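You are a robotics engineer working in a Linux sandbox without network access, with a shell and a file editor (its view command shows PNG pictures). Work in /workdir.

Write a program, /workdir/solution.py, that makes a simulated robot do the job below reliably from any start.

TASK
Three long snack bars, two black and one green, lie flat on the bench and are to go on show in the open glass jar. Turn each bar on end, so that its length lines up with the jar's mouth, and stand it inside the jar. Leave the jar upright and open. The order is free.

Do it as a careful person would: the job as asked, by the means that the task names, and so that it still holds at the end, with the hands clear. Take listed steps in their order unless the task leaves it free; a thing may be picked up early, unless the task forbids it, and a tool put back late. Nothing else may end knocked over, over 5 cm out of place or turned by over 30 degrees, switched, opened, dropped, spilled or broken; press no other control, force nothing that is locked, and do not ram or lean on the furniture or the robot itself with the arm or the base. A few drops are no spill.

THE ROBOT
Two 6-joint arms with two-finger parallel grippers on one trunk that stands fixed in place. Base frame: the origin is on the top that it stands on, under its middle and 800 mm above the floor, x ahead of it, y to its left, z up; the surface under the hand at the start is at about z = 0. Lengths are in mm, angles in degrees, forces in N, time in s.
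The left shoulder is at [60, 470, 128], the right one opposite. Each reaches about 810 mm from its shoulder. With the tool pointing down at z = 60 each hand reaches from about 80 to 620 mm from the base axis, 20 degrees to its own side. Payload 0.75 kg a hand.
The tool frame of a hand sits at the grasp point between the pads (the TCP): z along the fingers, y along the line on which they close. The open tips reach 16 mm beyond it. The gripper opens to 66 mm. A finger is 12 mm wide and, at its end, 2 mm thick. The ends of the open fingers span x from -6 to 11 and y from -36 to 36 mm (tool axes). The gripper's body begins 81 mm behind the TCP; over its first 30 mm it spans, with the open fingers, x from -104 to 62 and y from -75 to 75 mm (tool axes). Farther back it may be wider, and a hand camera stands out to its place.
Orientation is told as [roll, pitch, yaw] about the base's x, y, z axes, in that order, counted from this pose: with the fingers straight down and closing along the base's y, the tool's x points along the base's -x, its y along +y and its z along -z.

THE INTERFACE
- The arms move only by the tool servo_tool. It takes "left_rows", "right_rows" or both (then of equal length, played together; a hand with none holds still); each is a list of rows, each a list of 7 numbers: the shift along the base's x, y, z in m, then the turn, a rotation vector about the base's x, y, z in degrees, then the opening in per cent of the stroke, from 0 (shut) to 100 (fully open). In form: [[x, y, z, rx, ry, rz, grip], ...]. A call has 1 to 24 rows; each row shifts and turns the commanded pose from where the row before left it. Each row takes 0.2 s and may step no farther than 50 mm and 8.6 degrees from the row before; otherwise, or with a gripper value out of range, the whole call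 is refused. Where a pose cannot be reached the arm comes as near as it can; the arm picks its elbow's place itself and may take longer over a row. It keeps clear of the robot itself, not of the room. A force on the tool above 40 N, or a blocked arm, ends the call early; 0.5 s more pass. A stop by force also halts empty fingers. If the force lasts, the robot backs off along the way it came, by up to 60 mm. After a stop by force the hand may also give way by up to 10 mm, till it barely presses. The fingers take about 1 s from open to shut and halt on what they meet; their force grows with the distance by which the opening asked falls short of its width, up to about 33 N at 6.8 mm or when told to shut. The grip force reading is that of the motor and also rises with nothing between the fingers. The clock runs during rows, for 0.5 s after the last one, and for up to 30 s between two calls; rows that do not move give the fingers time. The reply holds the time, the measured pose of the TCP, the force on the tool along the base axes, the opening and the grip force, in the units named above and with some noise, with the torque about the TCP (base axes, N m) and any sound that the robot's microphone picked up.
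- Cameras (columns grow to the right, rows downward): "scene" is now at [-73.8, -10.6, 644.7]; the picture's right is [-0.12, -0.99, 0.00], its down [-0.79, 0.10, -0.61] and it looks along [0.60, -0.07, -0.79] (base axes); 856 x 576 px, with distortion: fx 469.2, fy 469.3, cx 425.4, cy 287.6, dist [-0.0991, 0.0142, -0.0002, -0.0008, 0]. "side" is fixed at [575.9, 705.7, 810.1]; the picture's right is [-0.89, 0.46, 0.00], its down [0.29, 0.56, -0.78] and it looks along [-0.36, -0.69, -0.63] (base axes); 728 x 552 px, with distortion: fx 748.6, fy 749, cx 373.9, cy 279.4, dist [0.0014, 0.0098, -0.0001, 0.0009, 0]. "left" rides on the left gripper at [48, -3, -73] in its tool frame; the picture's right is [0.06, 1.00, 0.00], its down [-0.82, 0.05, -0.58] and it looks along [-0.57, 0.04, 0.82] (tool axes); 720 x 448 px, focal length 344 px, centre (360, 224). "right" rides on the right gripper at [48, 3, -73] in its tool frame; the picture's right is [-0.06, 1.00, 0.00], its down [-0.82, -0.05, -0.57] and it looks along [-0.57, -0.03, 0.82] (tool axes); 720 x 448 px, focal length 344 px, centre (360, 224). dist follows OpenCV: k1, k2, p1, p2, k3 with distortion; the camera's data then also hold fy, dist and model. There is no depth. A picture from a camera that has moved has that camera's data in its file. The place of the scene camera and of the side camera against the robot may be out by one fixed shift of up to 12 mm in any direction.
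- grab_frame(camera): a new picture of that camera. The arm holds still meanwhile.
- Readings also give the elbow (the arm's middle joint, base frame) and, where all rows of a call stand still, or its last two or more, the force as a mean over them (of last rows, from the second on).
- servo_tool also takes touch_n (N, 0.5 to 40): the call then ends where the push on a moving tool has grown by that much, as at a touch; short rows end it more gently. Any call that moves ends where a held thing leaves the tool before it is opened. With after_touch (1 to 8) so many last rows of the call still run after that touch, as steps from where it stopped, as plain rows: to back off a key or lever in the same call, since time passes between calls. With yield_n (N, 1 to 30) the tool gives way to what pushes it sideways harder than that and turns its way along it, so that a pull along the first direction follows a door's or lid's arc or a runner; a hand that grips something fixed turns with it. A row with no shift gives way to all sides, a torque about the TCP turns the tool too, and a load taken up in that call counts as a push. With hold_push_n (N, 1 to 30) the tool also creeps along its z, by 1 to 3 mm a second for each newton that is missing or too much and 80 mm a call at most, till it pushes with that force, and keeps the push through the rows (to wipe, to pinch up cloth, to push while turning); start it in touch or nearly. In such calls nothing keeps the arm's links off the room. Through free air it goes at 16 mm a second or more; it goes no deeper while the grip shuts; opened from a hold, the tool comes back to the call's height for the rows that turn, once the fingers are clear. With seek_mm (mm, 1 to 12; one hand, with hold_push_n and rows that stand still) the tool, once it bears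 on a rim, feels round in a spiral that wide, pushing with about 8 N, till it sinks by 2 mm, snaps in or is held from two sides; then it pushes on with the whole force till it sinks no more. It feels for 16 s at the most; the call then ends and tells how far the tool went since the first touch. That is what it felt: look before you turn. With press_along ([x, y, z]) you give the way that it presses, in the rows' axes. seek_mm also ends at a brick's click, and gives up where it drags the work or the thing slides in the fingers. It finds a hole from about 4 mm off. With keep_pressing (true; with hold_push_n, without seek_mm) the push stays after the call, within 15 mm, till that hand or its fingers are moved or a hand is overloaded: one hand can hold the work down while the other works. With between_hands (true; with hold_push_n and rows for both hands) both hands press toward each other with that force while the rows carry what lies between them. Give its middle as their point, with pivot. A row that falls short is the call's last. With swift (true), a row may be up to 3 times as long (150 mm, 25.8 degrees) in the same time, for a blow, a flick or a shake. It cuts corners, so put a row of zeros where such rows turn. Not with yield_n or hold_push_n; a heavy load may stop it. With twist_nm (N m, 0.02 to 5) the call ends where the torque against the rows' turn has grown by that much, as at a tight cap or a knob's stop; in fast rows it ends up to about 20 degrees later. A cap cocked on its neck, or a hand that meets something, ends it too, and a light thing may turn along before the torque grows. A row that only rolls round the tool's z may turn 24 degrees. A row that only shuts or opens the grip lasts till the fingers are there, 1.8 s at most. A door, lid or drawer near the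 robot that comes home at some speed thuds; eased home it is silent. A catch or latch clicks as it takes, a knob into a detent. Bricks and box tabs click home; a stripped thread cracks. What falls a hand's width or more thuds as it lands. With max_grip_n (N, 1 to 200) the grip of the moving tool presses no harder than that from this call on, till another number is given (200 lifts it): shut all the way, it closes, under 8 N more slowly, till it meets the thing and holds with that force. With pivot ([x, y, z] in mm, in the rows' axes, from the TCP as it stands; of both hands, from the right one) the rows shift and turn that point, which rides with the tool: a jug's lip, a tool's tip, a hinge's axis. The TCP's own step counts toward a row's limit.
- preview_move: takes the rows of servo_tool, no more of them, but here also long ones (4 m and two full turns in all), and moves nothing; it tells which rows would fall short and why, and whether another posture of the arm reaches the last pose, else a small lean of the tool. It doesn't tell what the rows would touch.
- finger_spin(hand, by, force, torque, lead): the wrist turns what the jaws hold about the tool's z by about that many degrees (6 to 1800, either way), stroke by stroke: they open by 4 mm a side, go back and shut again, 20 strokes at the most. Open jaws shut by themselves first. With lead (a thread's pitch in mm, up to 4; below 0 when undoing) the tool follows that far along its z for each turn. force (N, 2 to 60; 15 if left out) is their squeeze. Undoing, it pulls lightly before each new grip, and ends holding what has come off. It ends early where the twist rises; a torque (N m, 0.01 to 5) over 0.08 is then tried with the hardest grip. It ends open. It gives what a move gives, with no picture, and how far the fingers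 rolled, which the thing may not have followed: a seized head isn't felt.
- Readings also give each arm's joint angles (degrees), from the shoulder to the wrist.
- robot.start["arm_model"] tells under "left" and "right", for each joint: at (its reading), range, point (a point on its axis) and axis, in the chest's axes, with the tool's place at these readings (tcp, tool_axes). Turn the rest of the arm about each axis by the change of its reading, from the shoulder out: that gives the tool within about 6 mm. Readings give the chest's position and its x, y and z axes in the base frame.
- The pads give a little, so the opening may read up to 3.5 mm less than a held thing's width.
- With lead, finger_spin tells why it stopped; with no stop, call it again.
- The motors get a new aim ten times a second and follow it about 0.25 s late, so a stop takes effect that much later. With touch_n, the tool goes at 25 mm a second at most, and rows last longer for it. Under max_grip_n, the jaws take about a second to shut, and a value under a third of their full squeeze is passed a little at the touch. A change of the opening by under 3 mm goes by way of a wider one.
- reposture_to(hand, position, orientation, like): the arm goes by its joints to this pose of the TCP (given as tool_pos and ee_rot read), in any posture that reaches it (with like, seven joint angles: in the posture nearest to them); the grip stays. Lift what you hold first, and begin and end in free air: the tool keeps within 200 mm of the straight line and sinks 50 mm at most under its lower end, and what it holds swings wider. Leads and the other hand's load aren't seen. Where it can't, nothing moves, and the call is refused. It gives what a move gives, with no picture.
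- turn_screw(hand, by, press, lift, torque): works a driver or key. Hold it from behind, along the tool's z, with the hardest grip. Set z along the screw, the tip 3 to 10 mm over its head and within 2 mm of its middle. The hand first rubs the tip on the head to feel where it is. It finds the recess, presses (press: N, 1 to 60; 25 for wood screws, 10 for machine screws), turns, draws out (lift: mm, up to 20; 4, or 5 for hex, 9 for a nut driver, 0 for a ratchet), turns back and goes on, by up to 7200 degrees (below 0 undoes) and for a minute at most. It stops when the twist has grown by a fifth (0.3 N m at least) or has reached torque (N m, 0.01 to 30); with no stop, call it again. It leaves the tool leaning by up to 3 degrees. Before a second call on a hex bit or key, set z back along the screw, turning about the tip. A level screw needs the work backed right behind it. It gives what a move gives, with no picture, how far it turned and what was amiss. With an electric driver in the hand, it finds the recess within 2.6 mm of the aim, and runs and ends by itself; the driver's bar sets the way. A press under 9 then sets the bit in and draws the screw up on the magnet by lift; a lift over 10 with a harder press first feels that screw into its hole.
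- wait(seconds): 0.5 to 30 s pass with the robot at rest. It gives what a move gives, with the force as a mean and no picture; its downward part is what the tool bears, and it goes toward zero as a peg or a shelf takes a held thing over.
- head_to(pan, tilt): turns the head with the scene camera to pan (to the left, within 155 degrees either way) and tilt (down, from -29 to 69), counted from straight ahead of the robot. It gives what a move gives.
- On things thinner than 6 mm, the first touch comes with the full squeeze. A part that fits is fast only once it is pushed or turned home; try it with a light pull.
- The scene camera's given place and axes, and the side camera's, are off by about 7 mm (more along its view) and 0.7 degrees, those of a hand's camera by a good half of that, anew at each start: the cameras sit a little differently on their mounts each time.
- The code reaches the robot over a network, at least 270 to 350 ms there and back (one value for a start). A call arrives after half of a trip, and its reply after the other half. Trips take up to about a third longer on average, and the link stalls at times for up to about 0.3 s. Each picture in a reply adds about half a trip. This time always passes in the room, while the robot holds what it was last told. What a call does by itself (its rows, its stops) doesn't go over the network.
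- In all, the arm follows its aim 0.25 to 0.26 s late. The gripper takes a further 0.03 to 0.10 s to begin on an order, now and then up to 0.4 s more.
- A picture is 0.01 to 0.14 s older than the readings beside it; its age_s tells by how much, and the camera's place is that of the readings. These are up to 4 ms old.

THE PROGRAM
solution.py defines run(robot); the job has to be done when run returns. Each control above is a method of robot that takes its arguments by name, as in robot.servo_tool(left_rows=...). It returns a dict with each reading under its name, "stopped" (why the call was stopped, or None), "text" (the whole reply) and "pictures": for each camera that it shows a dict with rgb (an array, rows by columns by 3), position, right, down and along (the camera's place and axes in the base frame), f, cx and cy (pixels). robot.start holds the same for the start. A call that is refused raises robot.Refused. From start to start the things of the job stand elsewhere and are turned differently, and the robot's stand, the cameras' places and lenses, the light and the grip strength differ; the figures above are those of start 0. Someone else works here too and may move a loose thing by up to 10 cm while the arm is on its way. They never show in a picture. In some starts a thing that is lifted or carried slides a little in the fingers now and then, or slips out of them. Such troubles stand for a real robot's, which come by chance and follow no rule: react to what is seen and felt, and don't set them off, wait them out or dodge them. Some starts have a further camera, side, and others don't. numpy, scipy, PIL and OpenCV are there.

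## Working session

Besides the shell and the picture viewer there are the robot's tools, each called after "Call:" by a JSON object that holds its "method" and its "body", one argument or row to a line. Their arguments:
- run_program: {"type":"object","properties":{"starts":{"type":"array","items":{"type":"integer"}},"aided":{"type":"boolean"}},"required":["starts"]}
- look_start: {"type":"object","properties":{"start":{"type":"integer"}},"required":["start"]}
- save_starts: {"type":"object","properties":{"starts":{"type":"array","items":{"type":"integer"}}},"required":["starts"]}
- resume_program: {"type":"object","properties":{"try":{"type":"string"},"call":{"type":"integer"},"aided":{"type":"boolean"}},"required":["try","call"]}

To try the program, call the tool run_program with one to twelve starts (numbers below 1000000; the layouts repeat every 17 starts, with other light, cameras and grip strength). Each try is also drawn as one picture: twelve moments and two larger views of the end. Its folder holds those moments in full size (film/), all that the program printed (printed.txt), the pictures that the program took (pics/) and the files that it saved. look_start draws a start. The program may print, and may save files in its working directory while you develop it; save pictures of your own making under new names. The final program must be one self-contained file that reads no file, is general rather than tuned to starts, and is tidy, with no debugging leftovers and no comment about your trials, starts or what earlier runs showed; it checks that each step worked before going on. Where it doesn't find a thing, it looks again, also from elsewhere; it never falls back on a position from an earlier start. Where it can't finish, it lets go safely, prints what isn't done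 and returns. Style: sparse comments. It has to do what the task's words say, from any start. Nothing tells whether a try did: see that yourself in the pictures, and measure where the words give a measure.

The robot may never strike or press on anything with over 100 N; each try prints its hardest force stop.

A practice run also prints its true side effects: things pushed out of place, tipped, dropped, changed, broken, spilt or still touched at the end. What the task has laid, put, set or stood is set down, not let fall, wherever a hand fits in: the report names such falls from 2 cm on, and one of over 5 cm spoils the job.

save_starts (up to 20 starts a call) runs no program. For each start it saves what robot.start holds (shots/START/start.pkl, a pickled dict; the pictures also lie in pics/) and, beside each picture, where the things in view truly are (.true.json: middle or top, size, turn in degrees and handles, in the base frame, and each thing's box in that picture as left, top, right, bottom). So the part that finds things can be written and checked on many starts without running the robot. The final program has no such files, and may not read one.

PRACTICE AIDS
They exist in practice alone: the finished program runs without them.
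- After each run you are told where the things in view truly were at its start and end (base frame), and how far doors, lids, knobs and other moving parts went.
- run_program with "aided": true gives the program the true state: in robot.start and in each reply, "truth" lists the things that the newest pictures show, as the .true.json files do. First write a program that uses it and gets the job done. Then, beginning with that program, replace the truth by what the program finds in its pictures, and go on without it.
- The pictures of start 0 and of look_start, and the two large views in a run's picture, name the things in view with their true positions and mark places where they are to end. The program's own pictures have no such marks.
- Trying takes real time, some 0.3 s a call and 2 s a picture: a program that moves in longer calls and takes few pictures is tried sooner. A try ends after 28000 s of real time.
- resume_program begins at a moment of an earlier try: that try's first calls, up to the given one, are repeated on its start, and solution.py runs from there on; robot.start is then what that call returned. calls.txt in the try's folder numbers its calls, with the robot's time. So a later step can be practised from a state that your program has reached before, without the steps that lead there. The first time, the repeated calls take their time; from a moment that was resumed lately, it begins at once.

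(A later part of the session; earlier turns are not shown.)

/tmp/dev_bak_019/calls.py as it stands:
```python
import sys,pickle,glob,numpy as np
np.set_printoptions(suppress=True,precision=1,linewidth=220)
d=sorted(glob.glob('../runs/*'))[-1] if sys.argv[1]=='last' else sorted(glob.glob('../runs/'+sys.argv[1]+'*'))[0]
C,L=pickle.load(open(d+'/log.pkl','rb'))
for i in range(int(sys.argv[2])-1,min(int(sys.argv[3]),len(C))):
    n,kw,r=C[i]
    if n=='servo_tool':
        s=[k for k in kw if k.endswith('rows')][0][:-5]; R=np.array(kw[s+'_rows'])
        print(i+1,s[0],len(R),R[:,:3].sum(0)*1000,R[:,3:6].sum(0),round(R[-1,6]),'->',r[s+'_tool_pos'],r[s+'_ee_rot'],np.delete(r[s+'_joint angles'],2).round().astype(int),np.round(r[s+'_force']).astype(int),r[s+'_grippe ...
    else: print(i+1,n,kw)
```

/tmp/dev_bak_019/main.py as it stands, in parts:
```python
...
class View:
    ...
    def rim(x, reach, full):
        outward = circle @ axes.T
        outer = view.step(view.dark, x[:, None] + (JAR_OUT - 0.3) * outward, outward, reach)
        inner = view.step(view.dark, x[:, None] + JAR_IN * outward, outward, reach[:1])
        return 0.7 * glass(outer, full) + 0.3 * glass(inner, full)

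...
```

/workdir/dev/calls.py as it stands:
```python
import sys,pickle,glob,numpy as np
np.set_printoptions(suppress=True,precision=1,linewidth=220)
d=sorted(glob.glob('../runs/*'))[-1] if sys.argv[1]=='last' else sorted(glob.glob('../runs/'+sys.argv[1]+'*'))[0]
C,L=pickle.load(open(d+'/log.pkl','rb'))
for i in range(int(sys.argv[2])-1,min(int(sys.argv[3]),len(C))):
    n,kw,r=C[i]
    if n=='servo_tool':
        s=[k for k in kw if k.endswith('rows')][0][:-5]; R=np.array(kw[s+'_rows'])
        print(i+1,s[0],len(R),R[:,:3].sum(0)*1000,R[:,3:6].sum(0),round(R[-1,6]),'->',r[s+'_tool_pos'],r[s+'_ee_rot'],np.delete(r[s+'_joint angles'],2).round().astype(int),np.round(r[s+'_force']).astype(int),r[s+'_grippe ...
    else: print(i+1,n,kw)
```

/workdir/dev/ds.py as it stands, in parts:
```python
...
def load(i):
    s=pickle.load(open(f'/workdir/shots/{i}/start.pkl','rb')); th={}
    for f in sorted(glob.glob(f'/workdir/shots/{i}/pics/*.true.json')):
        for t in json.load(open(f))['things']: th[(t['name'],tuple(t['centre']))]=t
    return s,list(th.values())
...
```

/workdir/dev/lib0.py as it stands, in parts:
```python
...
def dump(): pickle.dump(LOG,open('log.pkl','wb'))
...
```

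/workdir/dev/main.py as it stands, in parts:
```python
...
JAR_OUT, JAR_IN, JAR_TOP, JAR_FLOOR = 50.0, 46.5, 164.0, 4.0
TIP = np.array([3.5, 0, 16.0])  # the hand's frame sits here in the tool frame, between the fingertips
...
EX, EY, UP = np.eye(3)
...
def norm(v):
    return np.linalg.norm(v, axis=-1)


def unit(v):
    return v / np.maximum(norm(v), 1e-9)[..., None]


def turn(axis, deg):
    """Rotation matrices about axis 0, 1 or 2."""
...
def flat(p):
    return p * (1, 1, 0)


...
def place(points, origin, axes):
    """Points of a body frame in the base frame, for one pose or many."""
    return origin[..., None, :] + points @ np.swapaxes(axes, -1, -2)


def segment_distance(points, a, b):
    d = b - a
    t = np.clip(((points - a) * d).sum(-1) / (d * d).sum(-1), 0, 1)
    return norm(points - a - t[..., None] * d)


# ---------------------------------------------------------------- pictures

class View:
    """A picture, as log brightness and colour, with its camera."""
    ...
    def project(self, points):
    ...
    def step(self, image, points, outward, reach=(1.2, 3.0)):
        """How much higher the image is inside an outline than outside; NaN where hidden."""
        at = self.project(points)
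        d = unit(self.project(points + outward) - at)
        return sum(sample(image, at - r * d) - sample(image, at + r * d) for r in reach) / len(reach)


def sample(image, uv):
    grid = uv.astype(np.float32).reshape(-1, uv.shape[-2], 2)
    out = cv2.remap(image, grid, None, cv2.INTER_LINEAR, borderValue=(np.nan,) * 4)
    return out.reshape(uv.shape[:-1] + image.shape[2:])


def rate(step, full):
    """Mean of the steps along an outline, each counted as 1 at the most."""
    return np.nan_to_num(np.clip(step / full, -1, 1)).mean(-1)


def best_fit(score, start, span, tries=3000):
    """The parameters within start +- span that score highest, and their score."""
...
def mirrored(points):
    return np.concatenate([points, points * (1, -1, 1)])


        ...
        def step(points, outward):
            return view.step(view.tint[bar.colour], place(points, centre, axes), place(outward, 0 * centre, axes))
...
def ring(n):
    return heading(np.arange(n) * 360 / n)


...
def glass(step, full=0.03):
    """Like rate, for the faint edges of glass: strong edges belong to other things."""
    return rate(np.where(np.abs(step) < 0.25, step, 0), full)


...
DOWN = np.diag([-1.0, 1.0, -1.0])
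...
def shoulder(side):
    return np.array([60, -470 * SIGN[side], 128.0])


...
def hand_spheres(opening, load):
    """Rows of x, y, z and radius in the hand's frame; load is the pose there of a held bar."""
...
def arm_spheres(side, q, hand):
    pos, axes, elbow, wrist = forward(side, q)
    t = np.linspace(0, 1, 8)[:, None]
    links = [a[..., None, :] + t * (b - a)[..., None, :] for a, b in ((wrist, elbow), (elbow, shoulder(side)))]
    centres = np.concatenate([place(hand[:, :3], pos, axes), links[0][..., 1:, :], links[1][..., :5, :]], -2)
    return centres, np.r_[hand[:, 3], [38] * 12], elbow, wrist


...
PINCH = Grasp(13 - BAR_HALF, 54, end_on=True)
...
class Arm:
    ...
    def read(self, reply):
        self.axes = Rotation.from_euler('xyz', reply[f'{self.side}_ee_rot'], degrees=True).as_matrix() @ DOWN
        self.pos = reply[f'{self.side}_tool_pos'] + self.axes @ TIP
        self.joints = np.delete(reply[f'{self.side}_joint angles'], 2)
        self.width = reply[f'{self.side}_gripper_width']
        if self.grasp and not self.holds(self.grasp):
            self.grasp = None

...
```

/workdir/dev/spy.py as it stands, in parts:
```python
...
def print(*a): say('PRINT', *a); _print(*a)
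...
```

Call:
{"method": "resume_program", "body": {
  "try": "024_start1032",
  "call": 62,
  "aided": true
}}

```text
start 1032: the program ran to its end; ended at 177 s after 12 calls; force stops 0; side effects: none; picture: runs/025_start1032/film.png
truly, at the start (base frame, mm): sesame bar middle [187.0, -281.0, 10.0], turned -164.0 degrees; glass storage jar middle [389.0, -143.0, 82.0], turned -52.0 degrees; pea stick pack middle [291.0, 61.0, 10.0], turned 128.0 degrees; sesame bar middle [283.0, -399.0, 10.0], turned 66.0 degrees; stock card middle [586.0, 480.0, 430.0], turned -90.0 degrees; tongs middle [326.0, 540.0, 15.0], turned 0.0 degrees; sweet scoop middle [300.0, 339.0, 21.0], turned 2.0 degrees; ink pad middle [606.0, 325.0, 438.0], turned -90.0 degrees; spray bottle middle [440.0, 700.0, 135.0], turned 0.0 degrees; rubber stamp middle [606.0, 630.0, 469.0], turned -90.0 degrees; purple tub lid middle [370.0, 204.0, 64.0], turned -90.0 degrees; green tub lid middle [230.0, 204.0, 64.0], turned -90.0 degrees; tub with the purple lid middle [370.0, 204.0, 33.0], turned -90.0 degrees; tub with the green lid middle [230.0, 204.0, 33.0], turned -90.0 degrees; top drawer middle [241.0, 498.0, -112.0], slid to 0.0 (shut 0.0, open 695.0); tub with the white lid middle [606.0, 170.0, 463.0], turned -90.0 degrees
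truly, at the end (base frame, mm): sesame bar middle [390.0, -145.0, 65.0], turned 90.0 degrees; glass storage jar middle [386.0, -145.0, 82.0], turned -53.0 degrees; pea stick pack middle [412.0, -142.0, 66.0], turned -90.0 degrees; sesame bar middle [283.0, -399.0, 10.0], turned 66.0 degrees; spray bottle trigger middle [403.0, 700.0, 225.0], turned to -0.0 degrees (shut 0.0, open 20.0); stock card middle [586.0, 480.0, 430.0], turned -90.0 degrees; tongs middle [326.0, 540.0, 15.0], turned 0.0 degrees; sweet scoop middle [300.0, 339.0, 21.0], turned 2.0 degrees; ink pad middle [606.0, 325.0, 438.0], turned -90.0 degrees; spray bottle middle [440.0, 700.0, 135.0], turned 0.0 degrees; rubber stamp middle [606.0, 630.0, 469.0], turned -90.0 degrees; purple tub lid middle [370.0, 204.0, 64.0], turned -90.0 degrees; green tub lid middle [230.0, 204.0, 64.0], turned -90.0 degrees; lid middle [550.0, -130.0, 13.0], turned -90.0 degrees; tub with the purple lid middle [370.0, 204.0, 33.0], turned -90.0 degrees; tub with the green lid middle [230.0, 204.0, 33.0], turned -90.0 degrees
truly, parts that move: top drawer slides from 0 (shut) to 695 (open) mm: 0 at the start, 0 to 0 on the way, 0 at the end; shop scale tare button slides from 0 (shut) to 2 (open) mm: -0 at the start, -0 to -0 on the way, -0 at the end; spray bottle trigger turns from 0 (shut) to 20 (open) degrees: -0 at the start, -0 to -0 on the way, -0 at the end
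[([3, 1, 105], 5, 81), ([26, 5, 66], 0, 76)]
[([6, 2, 91], 5, 80), ([26, 5, 66], 0, 76)]
[([4, 1, 65], 0, 74), ([26, 4, 66], 0, 76)]
[([4, 0, 65], 0, 73), ([26, 3, 66], 0, 76)]
[([4, 0, 65], 0, 73), ([26, 3, 66], 0, 76)]
[([4, 0, 65], 0, 73), ([26, 3, 66], 0, 76)]
```

```bash
cd /workdir/dev; head -30 t_pitch.py; cat > hang2.py <<'E'
import sys,re,glob,ast,pickle,cv2,numpy as np
def stands(pref):
    out=[]
    for d in sorted(sum([glob.glob('../runs/'+p+'*') for p in pref],[])):
        cur=None; fits=[]
        for l in open(d+'/out.txt'):
            m=re.match(r'\[(\d+)\]',l)
            if not m: continue
            n=int(m.group(1))
            if 'TAKE' in l: fits=[]; col=l.split()[3]; cur=None
            if 'fit_bar' in l: fits.append(n)
            if 'grip 0' in l: g=n
            if 'STAND' in l: cur=dict(d=d,side=l.split()[2],az=float(l.split()[3]),h=[],fits=fits,grip=g,colour=col); out.append(cur)
            elif cur and 'fit_jar' in l and '[(' in l:
                hi=[b for b in ast.literal_eval(l[l.index('[('):]) if b[0][2]>95]
                if hi: cur['h'].append((n,hi[0]))
    return [s for s in out if len(s['h'])==4]
if __name__=='__main__':
    ims=[]
    for s in stands(['024_start1022','019_start14','024_start1028']):
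        n,b=s['h'][0]; im=cv2.imread(f"{s['d']}/my_{n:03d}_{s['side']}.png")[150:400,210:510].copy()
        cv2.putText(im,str(b[2]),(5,20),0,.7,(0,0,255),2); ims.append(im)
    cv2.imwrite('../pics/z.png',cv2.resize(np.vstack([np.hstack(ims[i:i+3]) for i in (0,3,6)]),None,fx=1.3,fy=1.3))
E
python hang2.py
```

```text
from t_hold import *
R=[]; first={}
for name,o in held('01[89]*'):
    s=o[3]; t=s['t']; C,L=pickle.load(open('/workdir/runs/'+name+'/log.pkl','rb'))
    az=turn(2,azimuth(s['axes'][:,0])); lean=rotvec(az.T@s['axes'])[1]; first.setdefault(name,lean)
    if abs(lean-first[name])>1.5 or name=='019_start15': continue
    B=s['axes'].T@s['A']@PINCH.load.axes; err=t['tilt']-np.degrees(np.arctan2(-B[2,0],-B[0,0]))
    e1,e2=[e for e in L if e[0]=='bar' and e[1]<s['n']][-2:]
    g=next(c[2] for c in C[e2[1]:] if c[0]=='servo_tool' and c[2][s['side']+'_gripper_width']<40)
    A=Rotation.from_euler('xyz',g[s['side']+'_ee_rot'],degrees=True).as_matrix()@DOWN@PINCH.load.axes
    p=[rotvec(A.T@a)[1] for a in (e1[4][2],e1[5][2],e2[5][2])]
    R.append((err,*p,t['name'][0]=='p'))
R=np.array(R); np.set_printoptions(precision=1)
for k in (0,1):
    M=R[R[:,4]==k]; print(k,len(M),'mean',M[:,:4].mean(0))
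    for w in ([0,0,0],[1,0,0],[0,1,0],[0,0,1],[0,.5,.5],[.33,.33,.33],[.5,0,.5],[.5,.5,0]): r=M[:,0]-M[:,1:4]@w; print(w,'mean %.1f sd %.1f'%(r.mean(),r.std()))
print(R[R[:,4]==1])
```

View /workdir/pics/z.png

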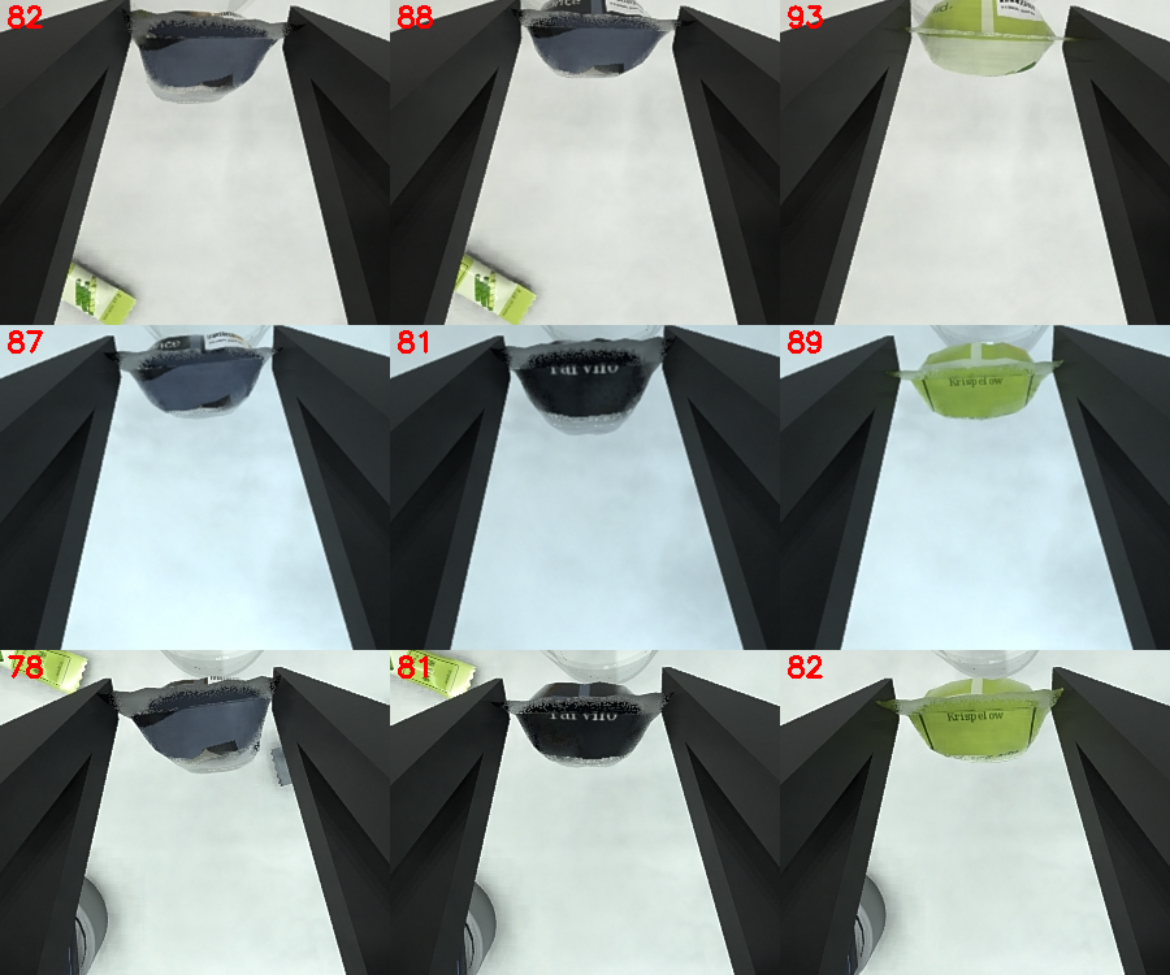

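```bash
cd /workdir/dev; cat > t_hang.py <<'E'
from main import *
from hang2 import stands
import pickle
def views(pref):
    cache={}
    for s in stands(pref):
        if s['d'] not in cache: cache={s['d']:pickle.load(open(s['d']+'/log.pkl','rb'))}
        C,L=cache[s['d']]; n=s['h'][0][0]; side=s['side']
        e=[e for e in L if e[0]=='jar' and e[1]==n][0]
        pic=dict(C[n-1][2]['pictures'][side],rgb=cv2.imread(f"{s['d']}/my_{n:03d}_{side}.png")[:,:,::-1].copy())
        def hand(n):
            r=next(c[2] for c in C[:n][::-1] if c[0]=='servo_tool' and side+'_tool_pos' in c[2])
            A=Rotation.from_euler('xyz',r[side+'_ee_rot'],degrees=True).as_matrix()@DOWN
            return r[side+'_tool_pos']+A@TIP,A
        P,A=hand(n); s['view']=View(pic,(e[2]-P)@A,e[3]@A); s['pic']=pic
        n3=s['h'][3][0]; P3,A3=hand(n3); e3=[e for e in L if e[0]=='jar' and e[1]==n3][0]
        s['A3']=e3[5].T@A3; s['P3']=(P3-e3[6][0])@e3[5]
        yield s
if __name__=='__main__':
    S=list(views(['019','02[0124]'])); print(len(S)); pickle.dump(S,open('/tmp/hang.pkl','wb'))
    ims=[]
    for s in S[:40]:
        v=s['view']; y,z=np.meshgrid(np.arange(-24,24,.3),np.arange(-22,26,.3))
        pts=place(np.stack([0*y-32.5,y,z],-1).reshape(-1,3),*PINCH.load).reshape(*y.shape,3)
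        im=cv2.remap(s['pic']['rgb'][:,:,::-1].copy(),v.project(pts).astype('f4'),None,1)
        B=s['A3']@PINCH.load.axes; err=s['h'][3][1][2]-np.degrees(np.arctan2(-B[2,0],-B[0,0]))
        cv2.putText(im,'%.0f'%err,(5,150),0,.5,(0,0,255),1); ims.append((err,im))
    ims=[i for e,i in sorted(ims,key=lambda t:t[0])]
    cv2.imwrite('../pics/z.png',np.vstack([np.hstack(ims[i:i+8]) for i in range(0,40,8)]))
E
python t_hang.py
```

```text
61
```

View /workdir/pics/z.png

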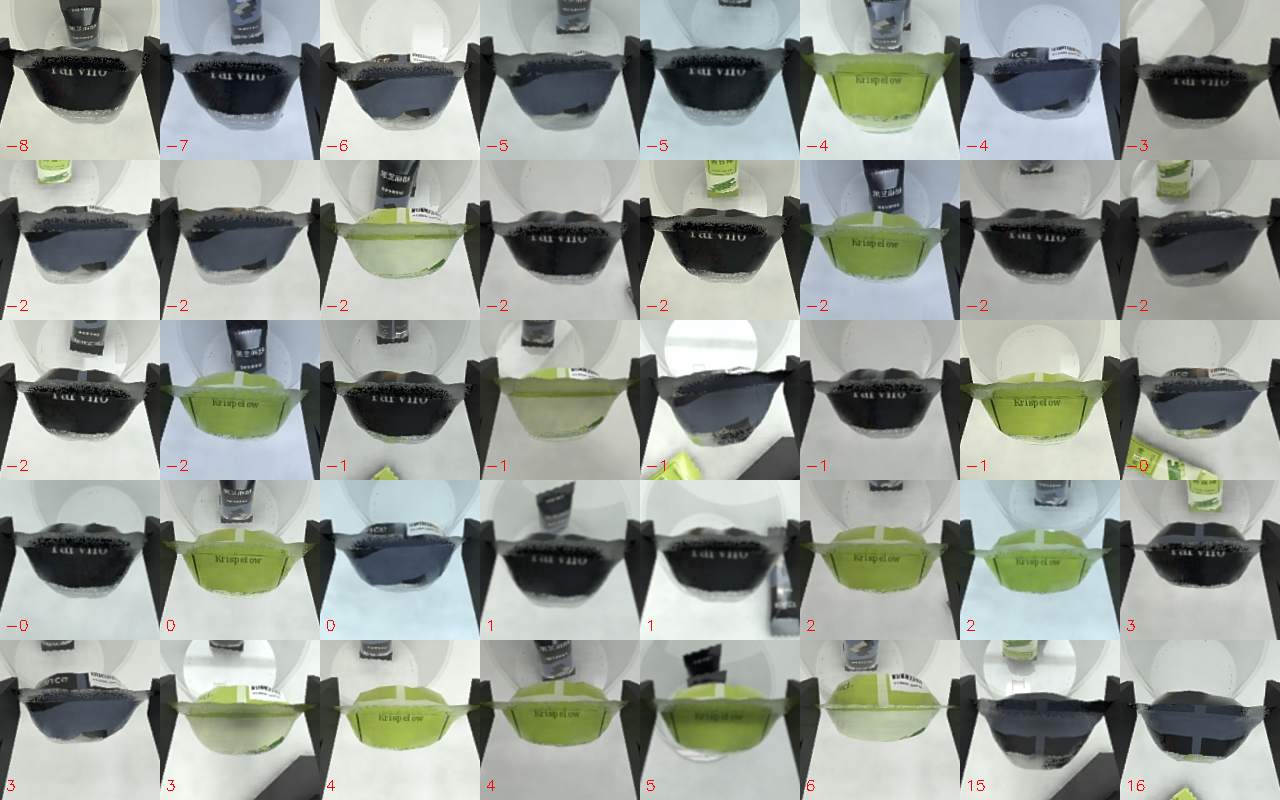

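```bash
cd /workdir/dev; cat > t_hang2.py <<'E'
from main import *
import pickle,sys
S=pickle.load(open('/tmp/hang.pkl','rb'))
def fit_hold(view):
    load=PINCH.load
    beside=place(np.array([[-32,y,z] for y in range(-8,9,2) for z in range(20,30,2)],float),*load)
    unlike=np.minimum(norm(view.rgb-np.median(sample(view.rgb,view.project(beside)),0)),CLIP)
    flank=mirrored(np.linspace([-32,16.3,1],[-32,11.7,8],8))
    back=np.linspace([32,-7,10],[32,7,10],8)
    pivot=PINCH.along*EX
    def pose(x):
        axes=load.axes@turn(2,x[...,3])@turn(1,x[...,2])@turn(0,x[...,4])
        return load.pos+(pivot+x[...,:1]*EY+x[...,1:2]*UP)@load.axes.T-axes@pivot,axes
    def score(x):
        c,a=pose(x)
        return sum(w*rate(view.step(unlike,place(p,c,a),place(o,0*c,a)),CLIP*k) for w,k,p,o in ((.5,1,flank,mirrored(np.tile(unit(np.array([0,7,4.6])),(8,1)))),(.5,K,back,np.tile(UP,(8,1)))))
    return best_fit(score,np.zeros(5),[2,6,10,8,8],6000)
for CLIP,K in ((.2,1),(.35,1),(.6,.5)):
    R=[]
    for s in S:
        B=s['A3']@PINCH.load.axes; t=s['h'][3][1][2]; com=np.degrees(np.arctan2(-B[2,0],-B[0,0]))
        if t-com>12: t=180-t
        c=s['P3']+s['A3']@PINCH.load.pos
        x,q=fit_hold(s['view']); R.append((t-com,s['h'][3][1][0][0]-c[0],*x,q,s['colour']=='green'))
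    R=np.array(R); np.set_printoptions(precision=2,suppress=True,linewidth=200)
    print(CLIP,'sd',R.std(0),'mean',R.mean(0),'qmin',np.sort(R[:,7])[:4])
    for k in (0,1):
        M=R[R[:,8]==k]
        for cols in ([4],[3,4]):
            X=np.c_[M[:,cols],np.ones(len(M))]; w=np.linalg.lstsq(X,M[:,0],rcond=None)[0]; print('  ',k,len(M),'sd0 %.1f'%M[:,0].std(),w,'res %.2f'%(M[:,0]-X@w).std())
    pickle.dump(R,open(f'/tmp/R{CLIP}.pkl','wb'))
E
python t_hang2.py
```

```text
0.2 sd [2.83 2.66 0.67 1.05 2.36 2.6  3.85 0.14 0.48] mean [-1.3  -2.21  0.13  1.61 -1.83 -0.98  1.71  0.67  0.34] qmin [0.2  0.25 0.34 0.43]
   0 40 sd0 2.5 [ 0.7  -0.22] res 1.94
   0 40 sd0 2.5 [ 0.2   0.72 -0.44] res 1.93
   1 21 sd0 2.9 [1.45 0.52] res 1.31
   1 21 sd0 2.9 [-0.22  1.39  0.95] res 1.29
0.35 sd [2.83 2.66 0.58 1.05 2.11 2.5  3.62 0.1  0.48] mean [-1.3  -2.21  0.18  1.54 -1.54 -1.07  1.32  0.74  0.34] qmin [0.37 0.44 0.55 0.56]
   0 40 sd0 2.5 [1.1  0.47] res 1.42
   0 40 sd0 2.5 [0.12 1.11 0.34] res 1.42
   1 21 sd0 2.9 [1.43 0.27] res 1.33
   1 21 sd0 2.9 [-0.29  1.35  0.85] res 1.29
0.6 sd [2.83 2.66 0.93 1.06 2.54 3.13 3.74 0.08 0.48] mean [-1.3  -2.21  0.17  1.51 -1.07 -0.83  0.45  0.87  0.34] qmin [0.63 0.64 0.65 0.68]
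   0 40 sd0 2.5 [ 0.95 -0.17] res 1.54
   0 40 sd0 2.5 [-0.14  0.95  0.  ] res 1.53
   1 21 sd0 2.9 [ 0.42 -0.12] res 2.68
   1 21 sd0 2.9 [-1.34  0.31  2.54] res 2.21
```

```bash
cd /workdir/dev; cat > v_rim.py <<'E'
from main import *
import pickle,sys,glob
ims=[]
for a in sys.argv[1:]:
    run,n=a.split(':'); n=int(n); d=glob.glob('../runs/'+run)[0]; C,L=pickle.load(open(d+'/log.pkl','rb'))
    e=[e for e in L if e[0]=='jar' and e[1]==n][0]; side=list(C[n-1][2]['pictures'])[0]
    im=cv2.imread(f'{d}/my_{n:03d}_{side}.png'); v=View(dict(C[n-1][2]['pictures'][side],rgb=im[:,:,::-1]),e[2],e[3])
    im=np.clip((im.astype(float)-np.median(im))*2+170,0,255).astype('u1')
    for m,col in ((e[4],(255,0,0)),(e[6][0],(0,0,255))):
        for p in v.project(m+JAR_OUT*ring(30)@e[5].T): cv2.circle(im,tuple(int(round(t)) for t in p),1,col,-1)
    ims.append(im[:300,130:590])
cv2.imwrite('../pics/z.png',np.vstack([np.hstack(ims[i:i+3]) for i in range(0,len(ims),3)]))
E
python v_rim.py 024_start1020:127 024_start1020:130 024_start1020:133 024_start1020:147 024_start1020:149 024_start1020:154
python - <<'E'
import pickle,numpy as np
np.set_printoptions(precision=1,suppress=True,linewidth=200)
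R=pickle.load(open('/tmp/R0.35.pkl','rb')); r=R[:,0]-R[:,4]; i=np.argsort(-abs(r-r.mean()))[:6]; print(r.mean(),r.std()); print(R[i])
X=np.c_[R[:,3],R[:,4],np.ones(len(R))]; w=np.linalg.lstsq(X,R[:,1],rcond=None)[0]; print(w,(R[:,1]-X@w).std())
E
```

```text
0.24271920756737442 1.4682080344666577
[[-7.9 -4.9  0.   0.6 -3.3  2.1 -1.7  0.8  0. ]
 [ 1.1 -1.2  0.1  2.2 -4.  -1.6  2.7  0.8  0. ]
 [ 5.4  1.5 -0.6  2.5  0.7 -1.   5.   0.7  1. ]
 [ 1.2  0.7 -0.5  2.1 -2.2 -0.7  6.8  0.6  0. ]
 [-2.3 -5.3  1.   3.5 -0.4 -6.2  6.3  0.7  1. ]
 [-0.9 -1.1  0.1 -1.  -3.3 -1.  -1.7  0.4  0. ]]
[-0.7  0.9  0.2] 1.6697128332320477
```

View /workdir/pics/z.png

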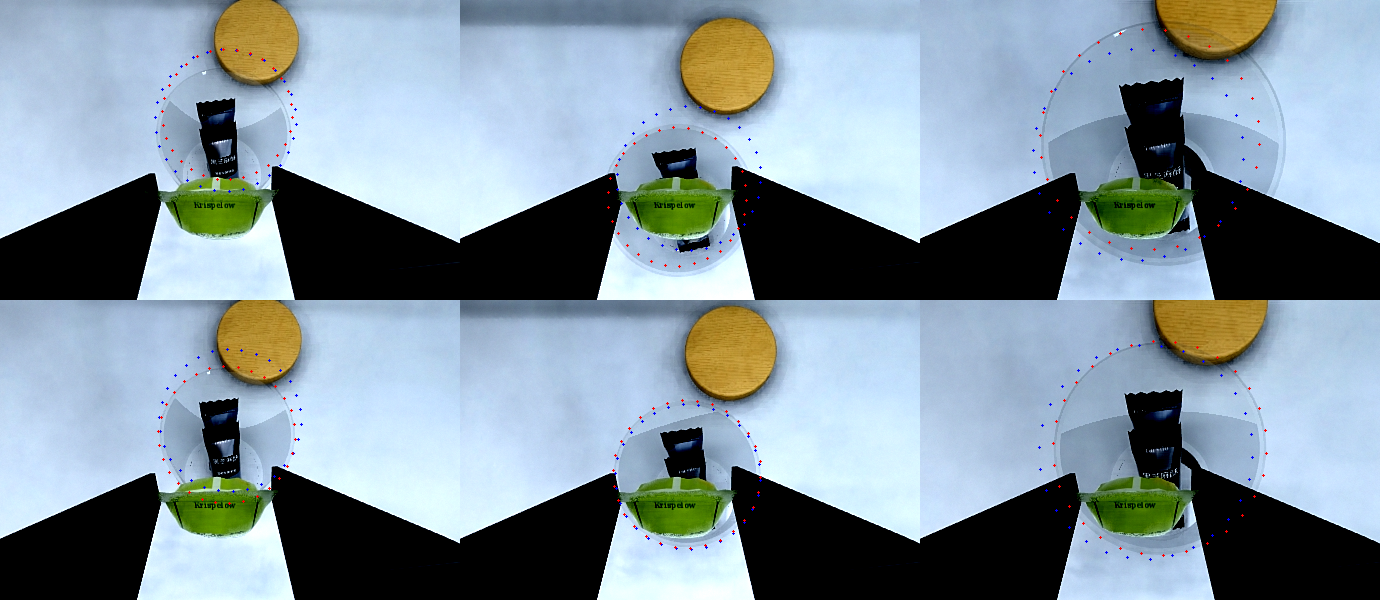

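```bash
cd /workdir/dev; cat > t_rim.py <<'E'
from main import *
from hang2 import stands
import pickle,sys,os
if not os.path.exists('/tmp/rim.pkl'):
    D=[]
    for s in stands(['01[89]','02[0124]']):
        C,L=pickle.load(open(s['d']+'/log.pkl','rb'))
        for k in (0,1):
            n=s['h'][k][0]; e=[e for e in L if e[0]=='jar' and e[1]==n][0]
            if '1020' in s['d'] and n in(127,130):
                if n==130: continue
                e=list(e); e[6]=(e[4]+(-8,3,-9),)
            D.append((s['d'],n,s['side'],C[n-1][2]['pictures'][s['side']],e[2],e[3],e[4],e[5],e[6][0],k))
    pickle.dump(D,open('/tmp/rim.pkl','wb'))
D=pickle.load(open('/tmp/rim.pkl','rb'))
def variants(view,axes):
    out=ring(60)@axes.T
    def st(img,x,r,reach): return view.step(img,x[:,None]+r*out,out,reach)
    def A(x): return .7*glass(st(view.dark,x,JAR_OUT-.3,(1.2,2.5)))+.3*glass(st(view.dark,x,JAR_IN,(1.2,)))
    def B(x):
        o=st(view.dark,x,JAR_OUT-.3,(1.2,2.5)); b=np.abs(st(view.dark,x,JAR_OUT+4.5,(1.2,2.5)))
        return .7*glass(np.sign(o)*np.maximum(np.abs(o)-b,0))+.3*glass(st(view.dark,x,JAR_IN,(1.2,)))
    def Cc(x):
        return A(x)-.4*glass(np.abs(st(view.dark,x,JAR_OUT+4.5,(1.2,2.5))))
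    def Dd(x):
        return A(x)-.6*glass(st(view.dark,x,JAR_OUT+4.5,(1.2,2.5)))
    def E(x):
        o=st(view.dark,x,JAR_OUT-.3,(1.2,2.5)); b=st(view.dark,x,JAR_OUT+4.5,(1.2,2.5))
        return .7*glass(o-np.abs(b))+.3*glass(st(view.dark,x,JAR_IN,(1.2,)))
    return dict(A=A,B=B,C=Cc,D=Dd,E=E)
K=int(sys.argv[1]); res={}
for d,n,side,pic,pos,ax,m0,axes,m,k in D:
    if k!=K: continue
    view=View(dict(pic,rgb=cv2.imread(f'{d}/my_{n:03d}_{side}.png')[:,:,::-1].copy()),pos,ax)
    for name,f in variants(view,axes).items():
        t=best_fit(f,m,[4,4,6],1000)
        def g(x):
            off=x-t[0]; along=unit(t[0]-pos); a=off@along
            return np.where(np.hypot(norm(off-a[:,None]*along),a/2.5)>7,f(x),-1)
        w=best_fit(g,m0,[34,34,28] if K==0 else [24,24,20],10000)
        res.setdefault(name,[]).append((t[1],w[1]))
np.set_printoptions(precision=2,suppress=True,linewidth=200)
for name,r in res.items():
    r=np.array(r); print(name,len(r),'true min',np.sort(r[:,0])[:4],'false max',np.sort(r[:,1])[-4:],'margin',np.sort(r[:,0]-r[:,1])[:5],np.median(r[:,0]-r[:,1]).round(2))
E
python t_rim.py 0 > /tmp/r0.txt 2>&1 & sleep 20; python t_rim.py 1; wait; cat /tmp/r0.txt
```

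```text
Still running in the background as job /tmp/bash_jobs.1000/ea55dd581cbe (pid 6992).
```

```bash
cat /tmp/bash_jobs.1000/ea55dd581cbe/stdout /tmp/bash_jobs.1000/ea55dd581cbe/stderr
```

```text
A 84 true min [0.54 0.54 0.55 0.56] false max [0.71 0.71 0.72 0.74] margin [-0.02  0.04  0.05  0.05  0.06] 0.14
B 84 true min [0.44 0.51 0.52 0.54] false max [0.6  0.61 0.67 0.69] margin [0.04 0.04 0.06 0.09 0.09] 0.19
C 84 true min [0.38 0.4  0.42 0.42] false max [0.52 0.52 0.54 0.55] margin [0.04 0.07 0.07 0.08 0.09] 0.23
D 84 true min [0.48 0.53 0.54 0.58] false max [0.54 0.55 0.59 0.59] margin [0.03 0.05 0.07 0.08 0.09] 0.29
E 84 true min [0.33 0.42 0.42 0.47] false max [0.55 0.56 0.65 0.67] margin [0.01 0.04 0.06 0.06 0.07] 0.24
A 85 true min [0.36 0.4  0.43 0.45] false max [0.62 0.62 0.66 0.69] margin [-0.06 -0.04 -0.01  0.    0.  ] 0.16
B 85 true min [0.26 0.39 0.4  0.44] false max [0.57 0.58 0.58 0.62] margin [-0.11 -0.01  0.    0.01  0.03] 0.18
C 85 true min [0.18 0.25 0.26 0.31] false max [0.48 0.49 0.49 0.54] margin [-0.11 -0.03 -0.02 -0.   -0.  ] 0.18
D 85 true min [0.39 0.4  0.44 0.48] false max [0.55 0.56 0.56 0.63] margin [-0.04 -0.03  0.02  0.03  0.04] 0.2
E 85 true min [0.09 0.35 0.36 0.37] false max [0.51 0.52 0.53 0.58] margin [-0.25  0.06  0.06  0.06  0.07] 0.22
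```

```bash
cd /workdir/dev; python calls.py 024_start1028 55 62 | cut -c1-200; python - <<'E'
import pickle
C,L=pickle.load(open('../runs/024_start1028/log.pkl','rb'))
print(C[60][2].keys())
E
grep -i -m3 -E "short|near|itself" ../runs/024_start1028/*.txt | cut -c1-300
```

```text
55 r 1 [0. 0. 0.] [0. 0. 0.] 100 -> [301.4, -464.5, 352.5] [-1.8, -0.8, 0.3] [  3 -18  84  -2 113   2] [-6  1 -7] 66.0  {'max_grip_n': 18} 
56 r 23 [-117.   152.6 -205.3] [ 78.8   0.2 112.7] 100 -> [187.5, -313.8, 149.0] [0.3, -53.8, 130.5] [   8  -14  138   43   92 -135] [ 2 -2  6] 66.0   
57 r 5 [ -3.1   1.9 -81.8] [ 0.3 -0.   0.1] 100 -> [184.5, -311.4, 68.2] [-0.1, -54.1, 131.0] [   9    0  144   45   77 -149] [ 3 -2  7] 66.0   
58 grab_frame {'camera': 'right'}
59 r 5 [-37.5  17.9 -27.6] [-0.5 -3.7  6.1] 100 -> [162.2, -299.7, 50.4] [-2.7, -52.5, 136.7] [  15    0  148   47   71 -153] [ 3 -2  7] 66.0   
60 r 2 [-15.2   6.2  -9.8] [-0.4 -1.5  2.4] 100 -> [162.0, -299.8, 49.6] [-2.6, -52.4, 136.7] [  15    0  148   47   71 -153] [ 3 -1  7] 66.0   
61 r 2 [-15.    6.3  -9. ] [-0.3 -1.5  2.4] 100 -> [161.7, -299.9, 49.5] [-2.5, -52.5, 136.7] [  15    0  148   47   71 -153] [ 2 -2  7] 66.0   
62 r 2 [-14.7   6.4  -8.9] [-0.3 -1.6  2.3] 100 -> [161.5, -299.9, 49.4] [-2.4, -52.5, 136.6] [  15    0  148   47   71 -153] [ 2 -1  7] 66.0   
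dict_keys(['stopped', 'time_s', 'left_tool_pos', 'left_ee_rot', 'left_force', 'left_moment', 'left_gripper_width', 'left_grasp_force', 'left_joint angles', 'left_elbow', 'right_tool_pos', 'right_ee_rot', 'right_force', 'right_moment', 'right_gripper_width', 'right_grasp_force', 'right_joint angles', 'right_elbow', 'right hand out of reach, approached as far as the arm can', "right joints allow a turn about the tool's z of", 'chest position', 'chest axes', 'head pan, tilt', 'truth', 'pictures'])
```

```bash
cd /workdir/dev; cat > t_self.py <<'E'
from main import *
import pickle,glob
np.set_printoptions(precision=1,suppress=True,linewidth=200)
def terms(side,q,op):
    hand=hand_spheres(op,None); c,r,e,w=arm_spheres(side,q,hand); o=np.flatnonzero(hand[:,2]>-140)
    T=[segment_distance(c[o],shoulder(side),e)-45-r[o],segment_distance(c[o],e,(w*3+e)/4)-15-r[o],segment_distance(c[o],flat(shoulder(side)),shoulder(side)-40*UP)-108-r[o]]
    return [round(t.min()) for t in T],[hand[o[t.argmin()],:3].round().astype(int).tolist() for t in T]
rows=[]
for d in sorted(glob.glob('../runs/01[5-9]*')+glob.glob('../runs/02*')):
    try: C,L=pickle.load(open(d+'/log.pkl','rb'))
    except Exception: continue
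    for i,(n,kw,r) in enumerate(C):
        if n!='servo_tool': continue
        side=[k for k in kw if k.endswith('rows')][0][:-5]; q=np.delete(r[side+'_joint angles'],2)
        bad=any('out of reach' in k for k in r)
        t,who=terms(side,q,r[side+'_gripper_width'])
        if bad or min(t)<22: rows.append((min(t),d[8:],i+1,bad,t,q.round().astype(int).tolist()))
seen=set()
for r in sorted(rows):
    key=(r[1],r[2]//12,r[3])
    if key in seen: continue
    seen.add(key); print(*r[1:])
E
python t_self.py | head -30
```

```text
015_start12 98 False [61, 106, 0] [59, -18, 154, 5, 41, 133]
024_start1028 62 True [69, 74, 8] [15, 0, 148, 47, 71, -153]
024_start1028 72 True [69, 75, 8] [16, 0, 148, 47, 70, -153]
024_start1028 59 True [70, 74, 9] [15, 0, 148, 47, 71, -153]
015_start10 82 False [60, 94, 10] [7, -32, 143, 5, 71, 59]
023_start10 63 False [60, 94, 10] [7, -32, 143, 4, 71, 59]
024_start1030 89 False [60, 94, 11] [8, -32, 143, 5, 71, 59]
021_start14 58 True [132, 14, 356] [84, 67, 27, -42, 126, -143]
015_start10 86 False [77, 121, 15] [-2, -13, 150, 5, 47, 44]
018_start1 128 False [77, 112, 15] [90, -7, 149, -35, 53, -80]
015_start12 37 False [129, 16, 170] [84, 22, 90, -20, 118, 156]
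021_start14 56 False [134, 16, 358] [84, 67, 26, -42, 125, -142]
021_start4 20 True [134, 16, 258] [50, 52, 57, -1, 125, -87]
018_start8 52 False [78, 83, 17] [7, -8, 153, 63, 65, -142]
024_start1032 40 False [130, 17, 169] [84, 22, 91, -21, 118, 156]
024_start1033 47 False [78, 106, 17] [64, -12, 149, -5, 39, -140]
024_start1033 48 False [78, 106, 17] [64, -12, 149, -5, 39, -140]
015_start13 42 False [79, 105, 18] [64, -12, 149, -5, 39, -140]
019_start16 33 False [127, 19, 133] [-18, 16, 100, 18, 114, -160]
021_start4 16 False [137, 20, 236] [51, 43, 68, -1, 123, -87]
018_start2 6 False [83, 84, 21] [110, -8, 152, -63, 64, 142]
024_start1025 141 True [142, 26, 400] [54, 37, 16, 41, 119, 100]
024_start1025 85 True [154, 38, 411] [56, 36, 15, 31, 112, 87]
024_start1026 127 True [155, 39, 410] [83, 34, 16, -30, 112, -62]
021_start4 110 True [160, 43, 415] [85, 40, 14, -48, 109, -101]
018_start7 52 True [167, 48, 420] [73, 36, 16, -43, 106, -106]
018_start1 16 True [192, 65, 442] [61, 36, 15, 34, 93, 68]
015_start1 15 True [193, 66, 445] [61, 37, 13, 34, 92, 64]
018_start6 121 True [223, 85, 470] [89, 36, 16, -36, 87, -20]
021_start14 34 True [320, 128, 338] [56, 22, 102, 49, 7, 9]
```

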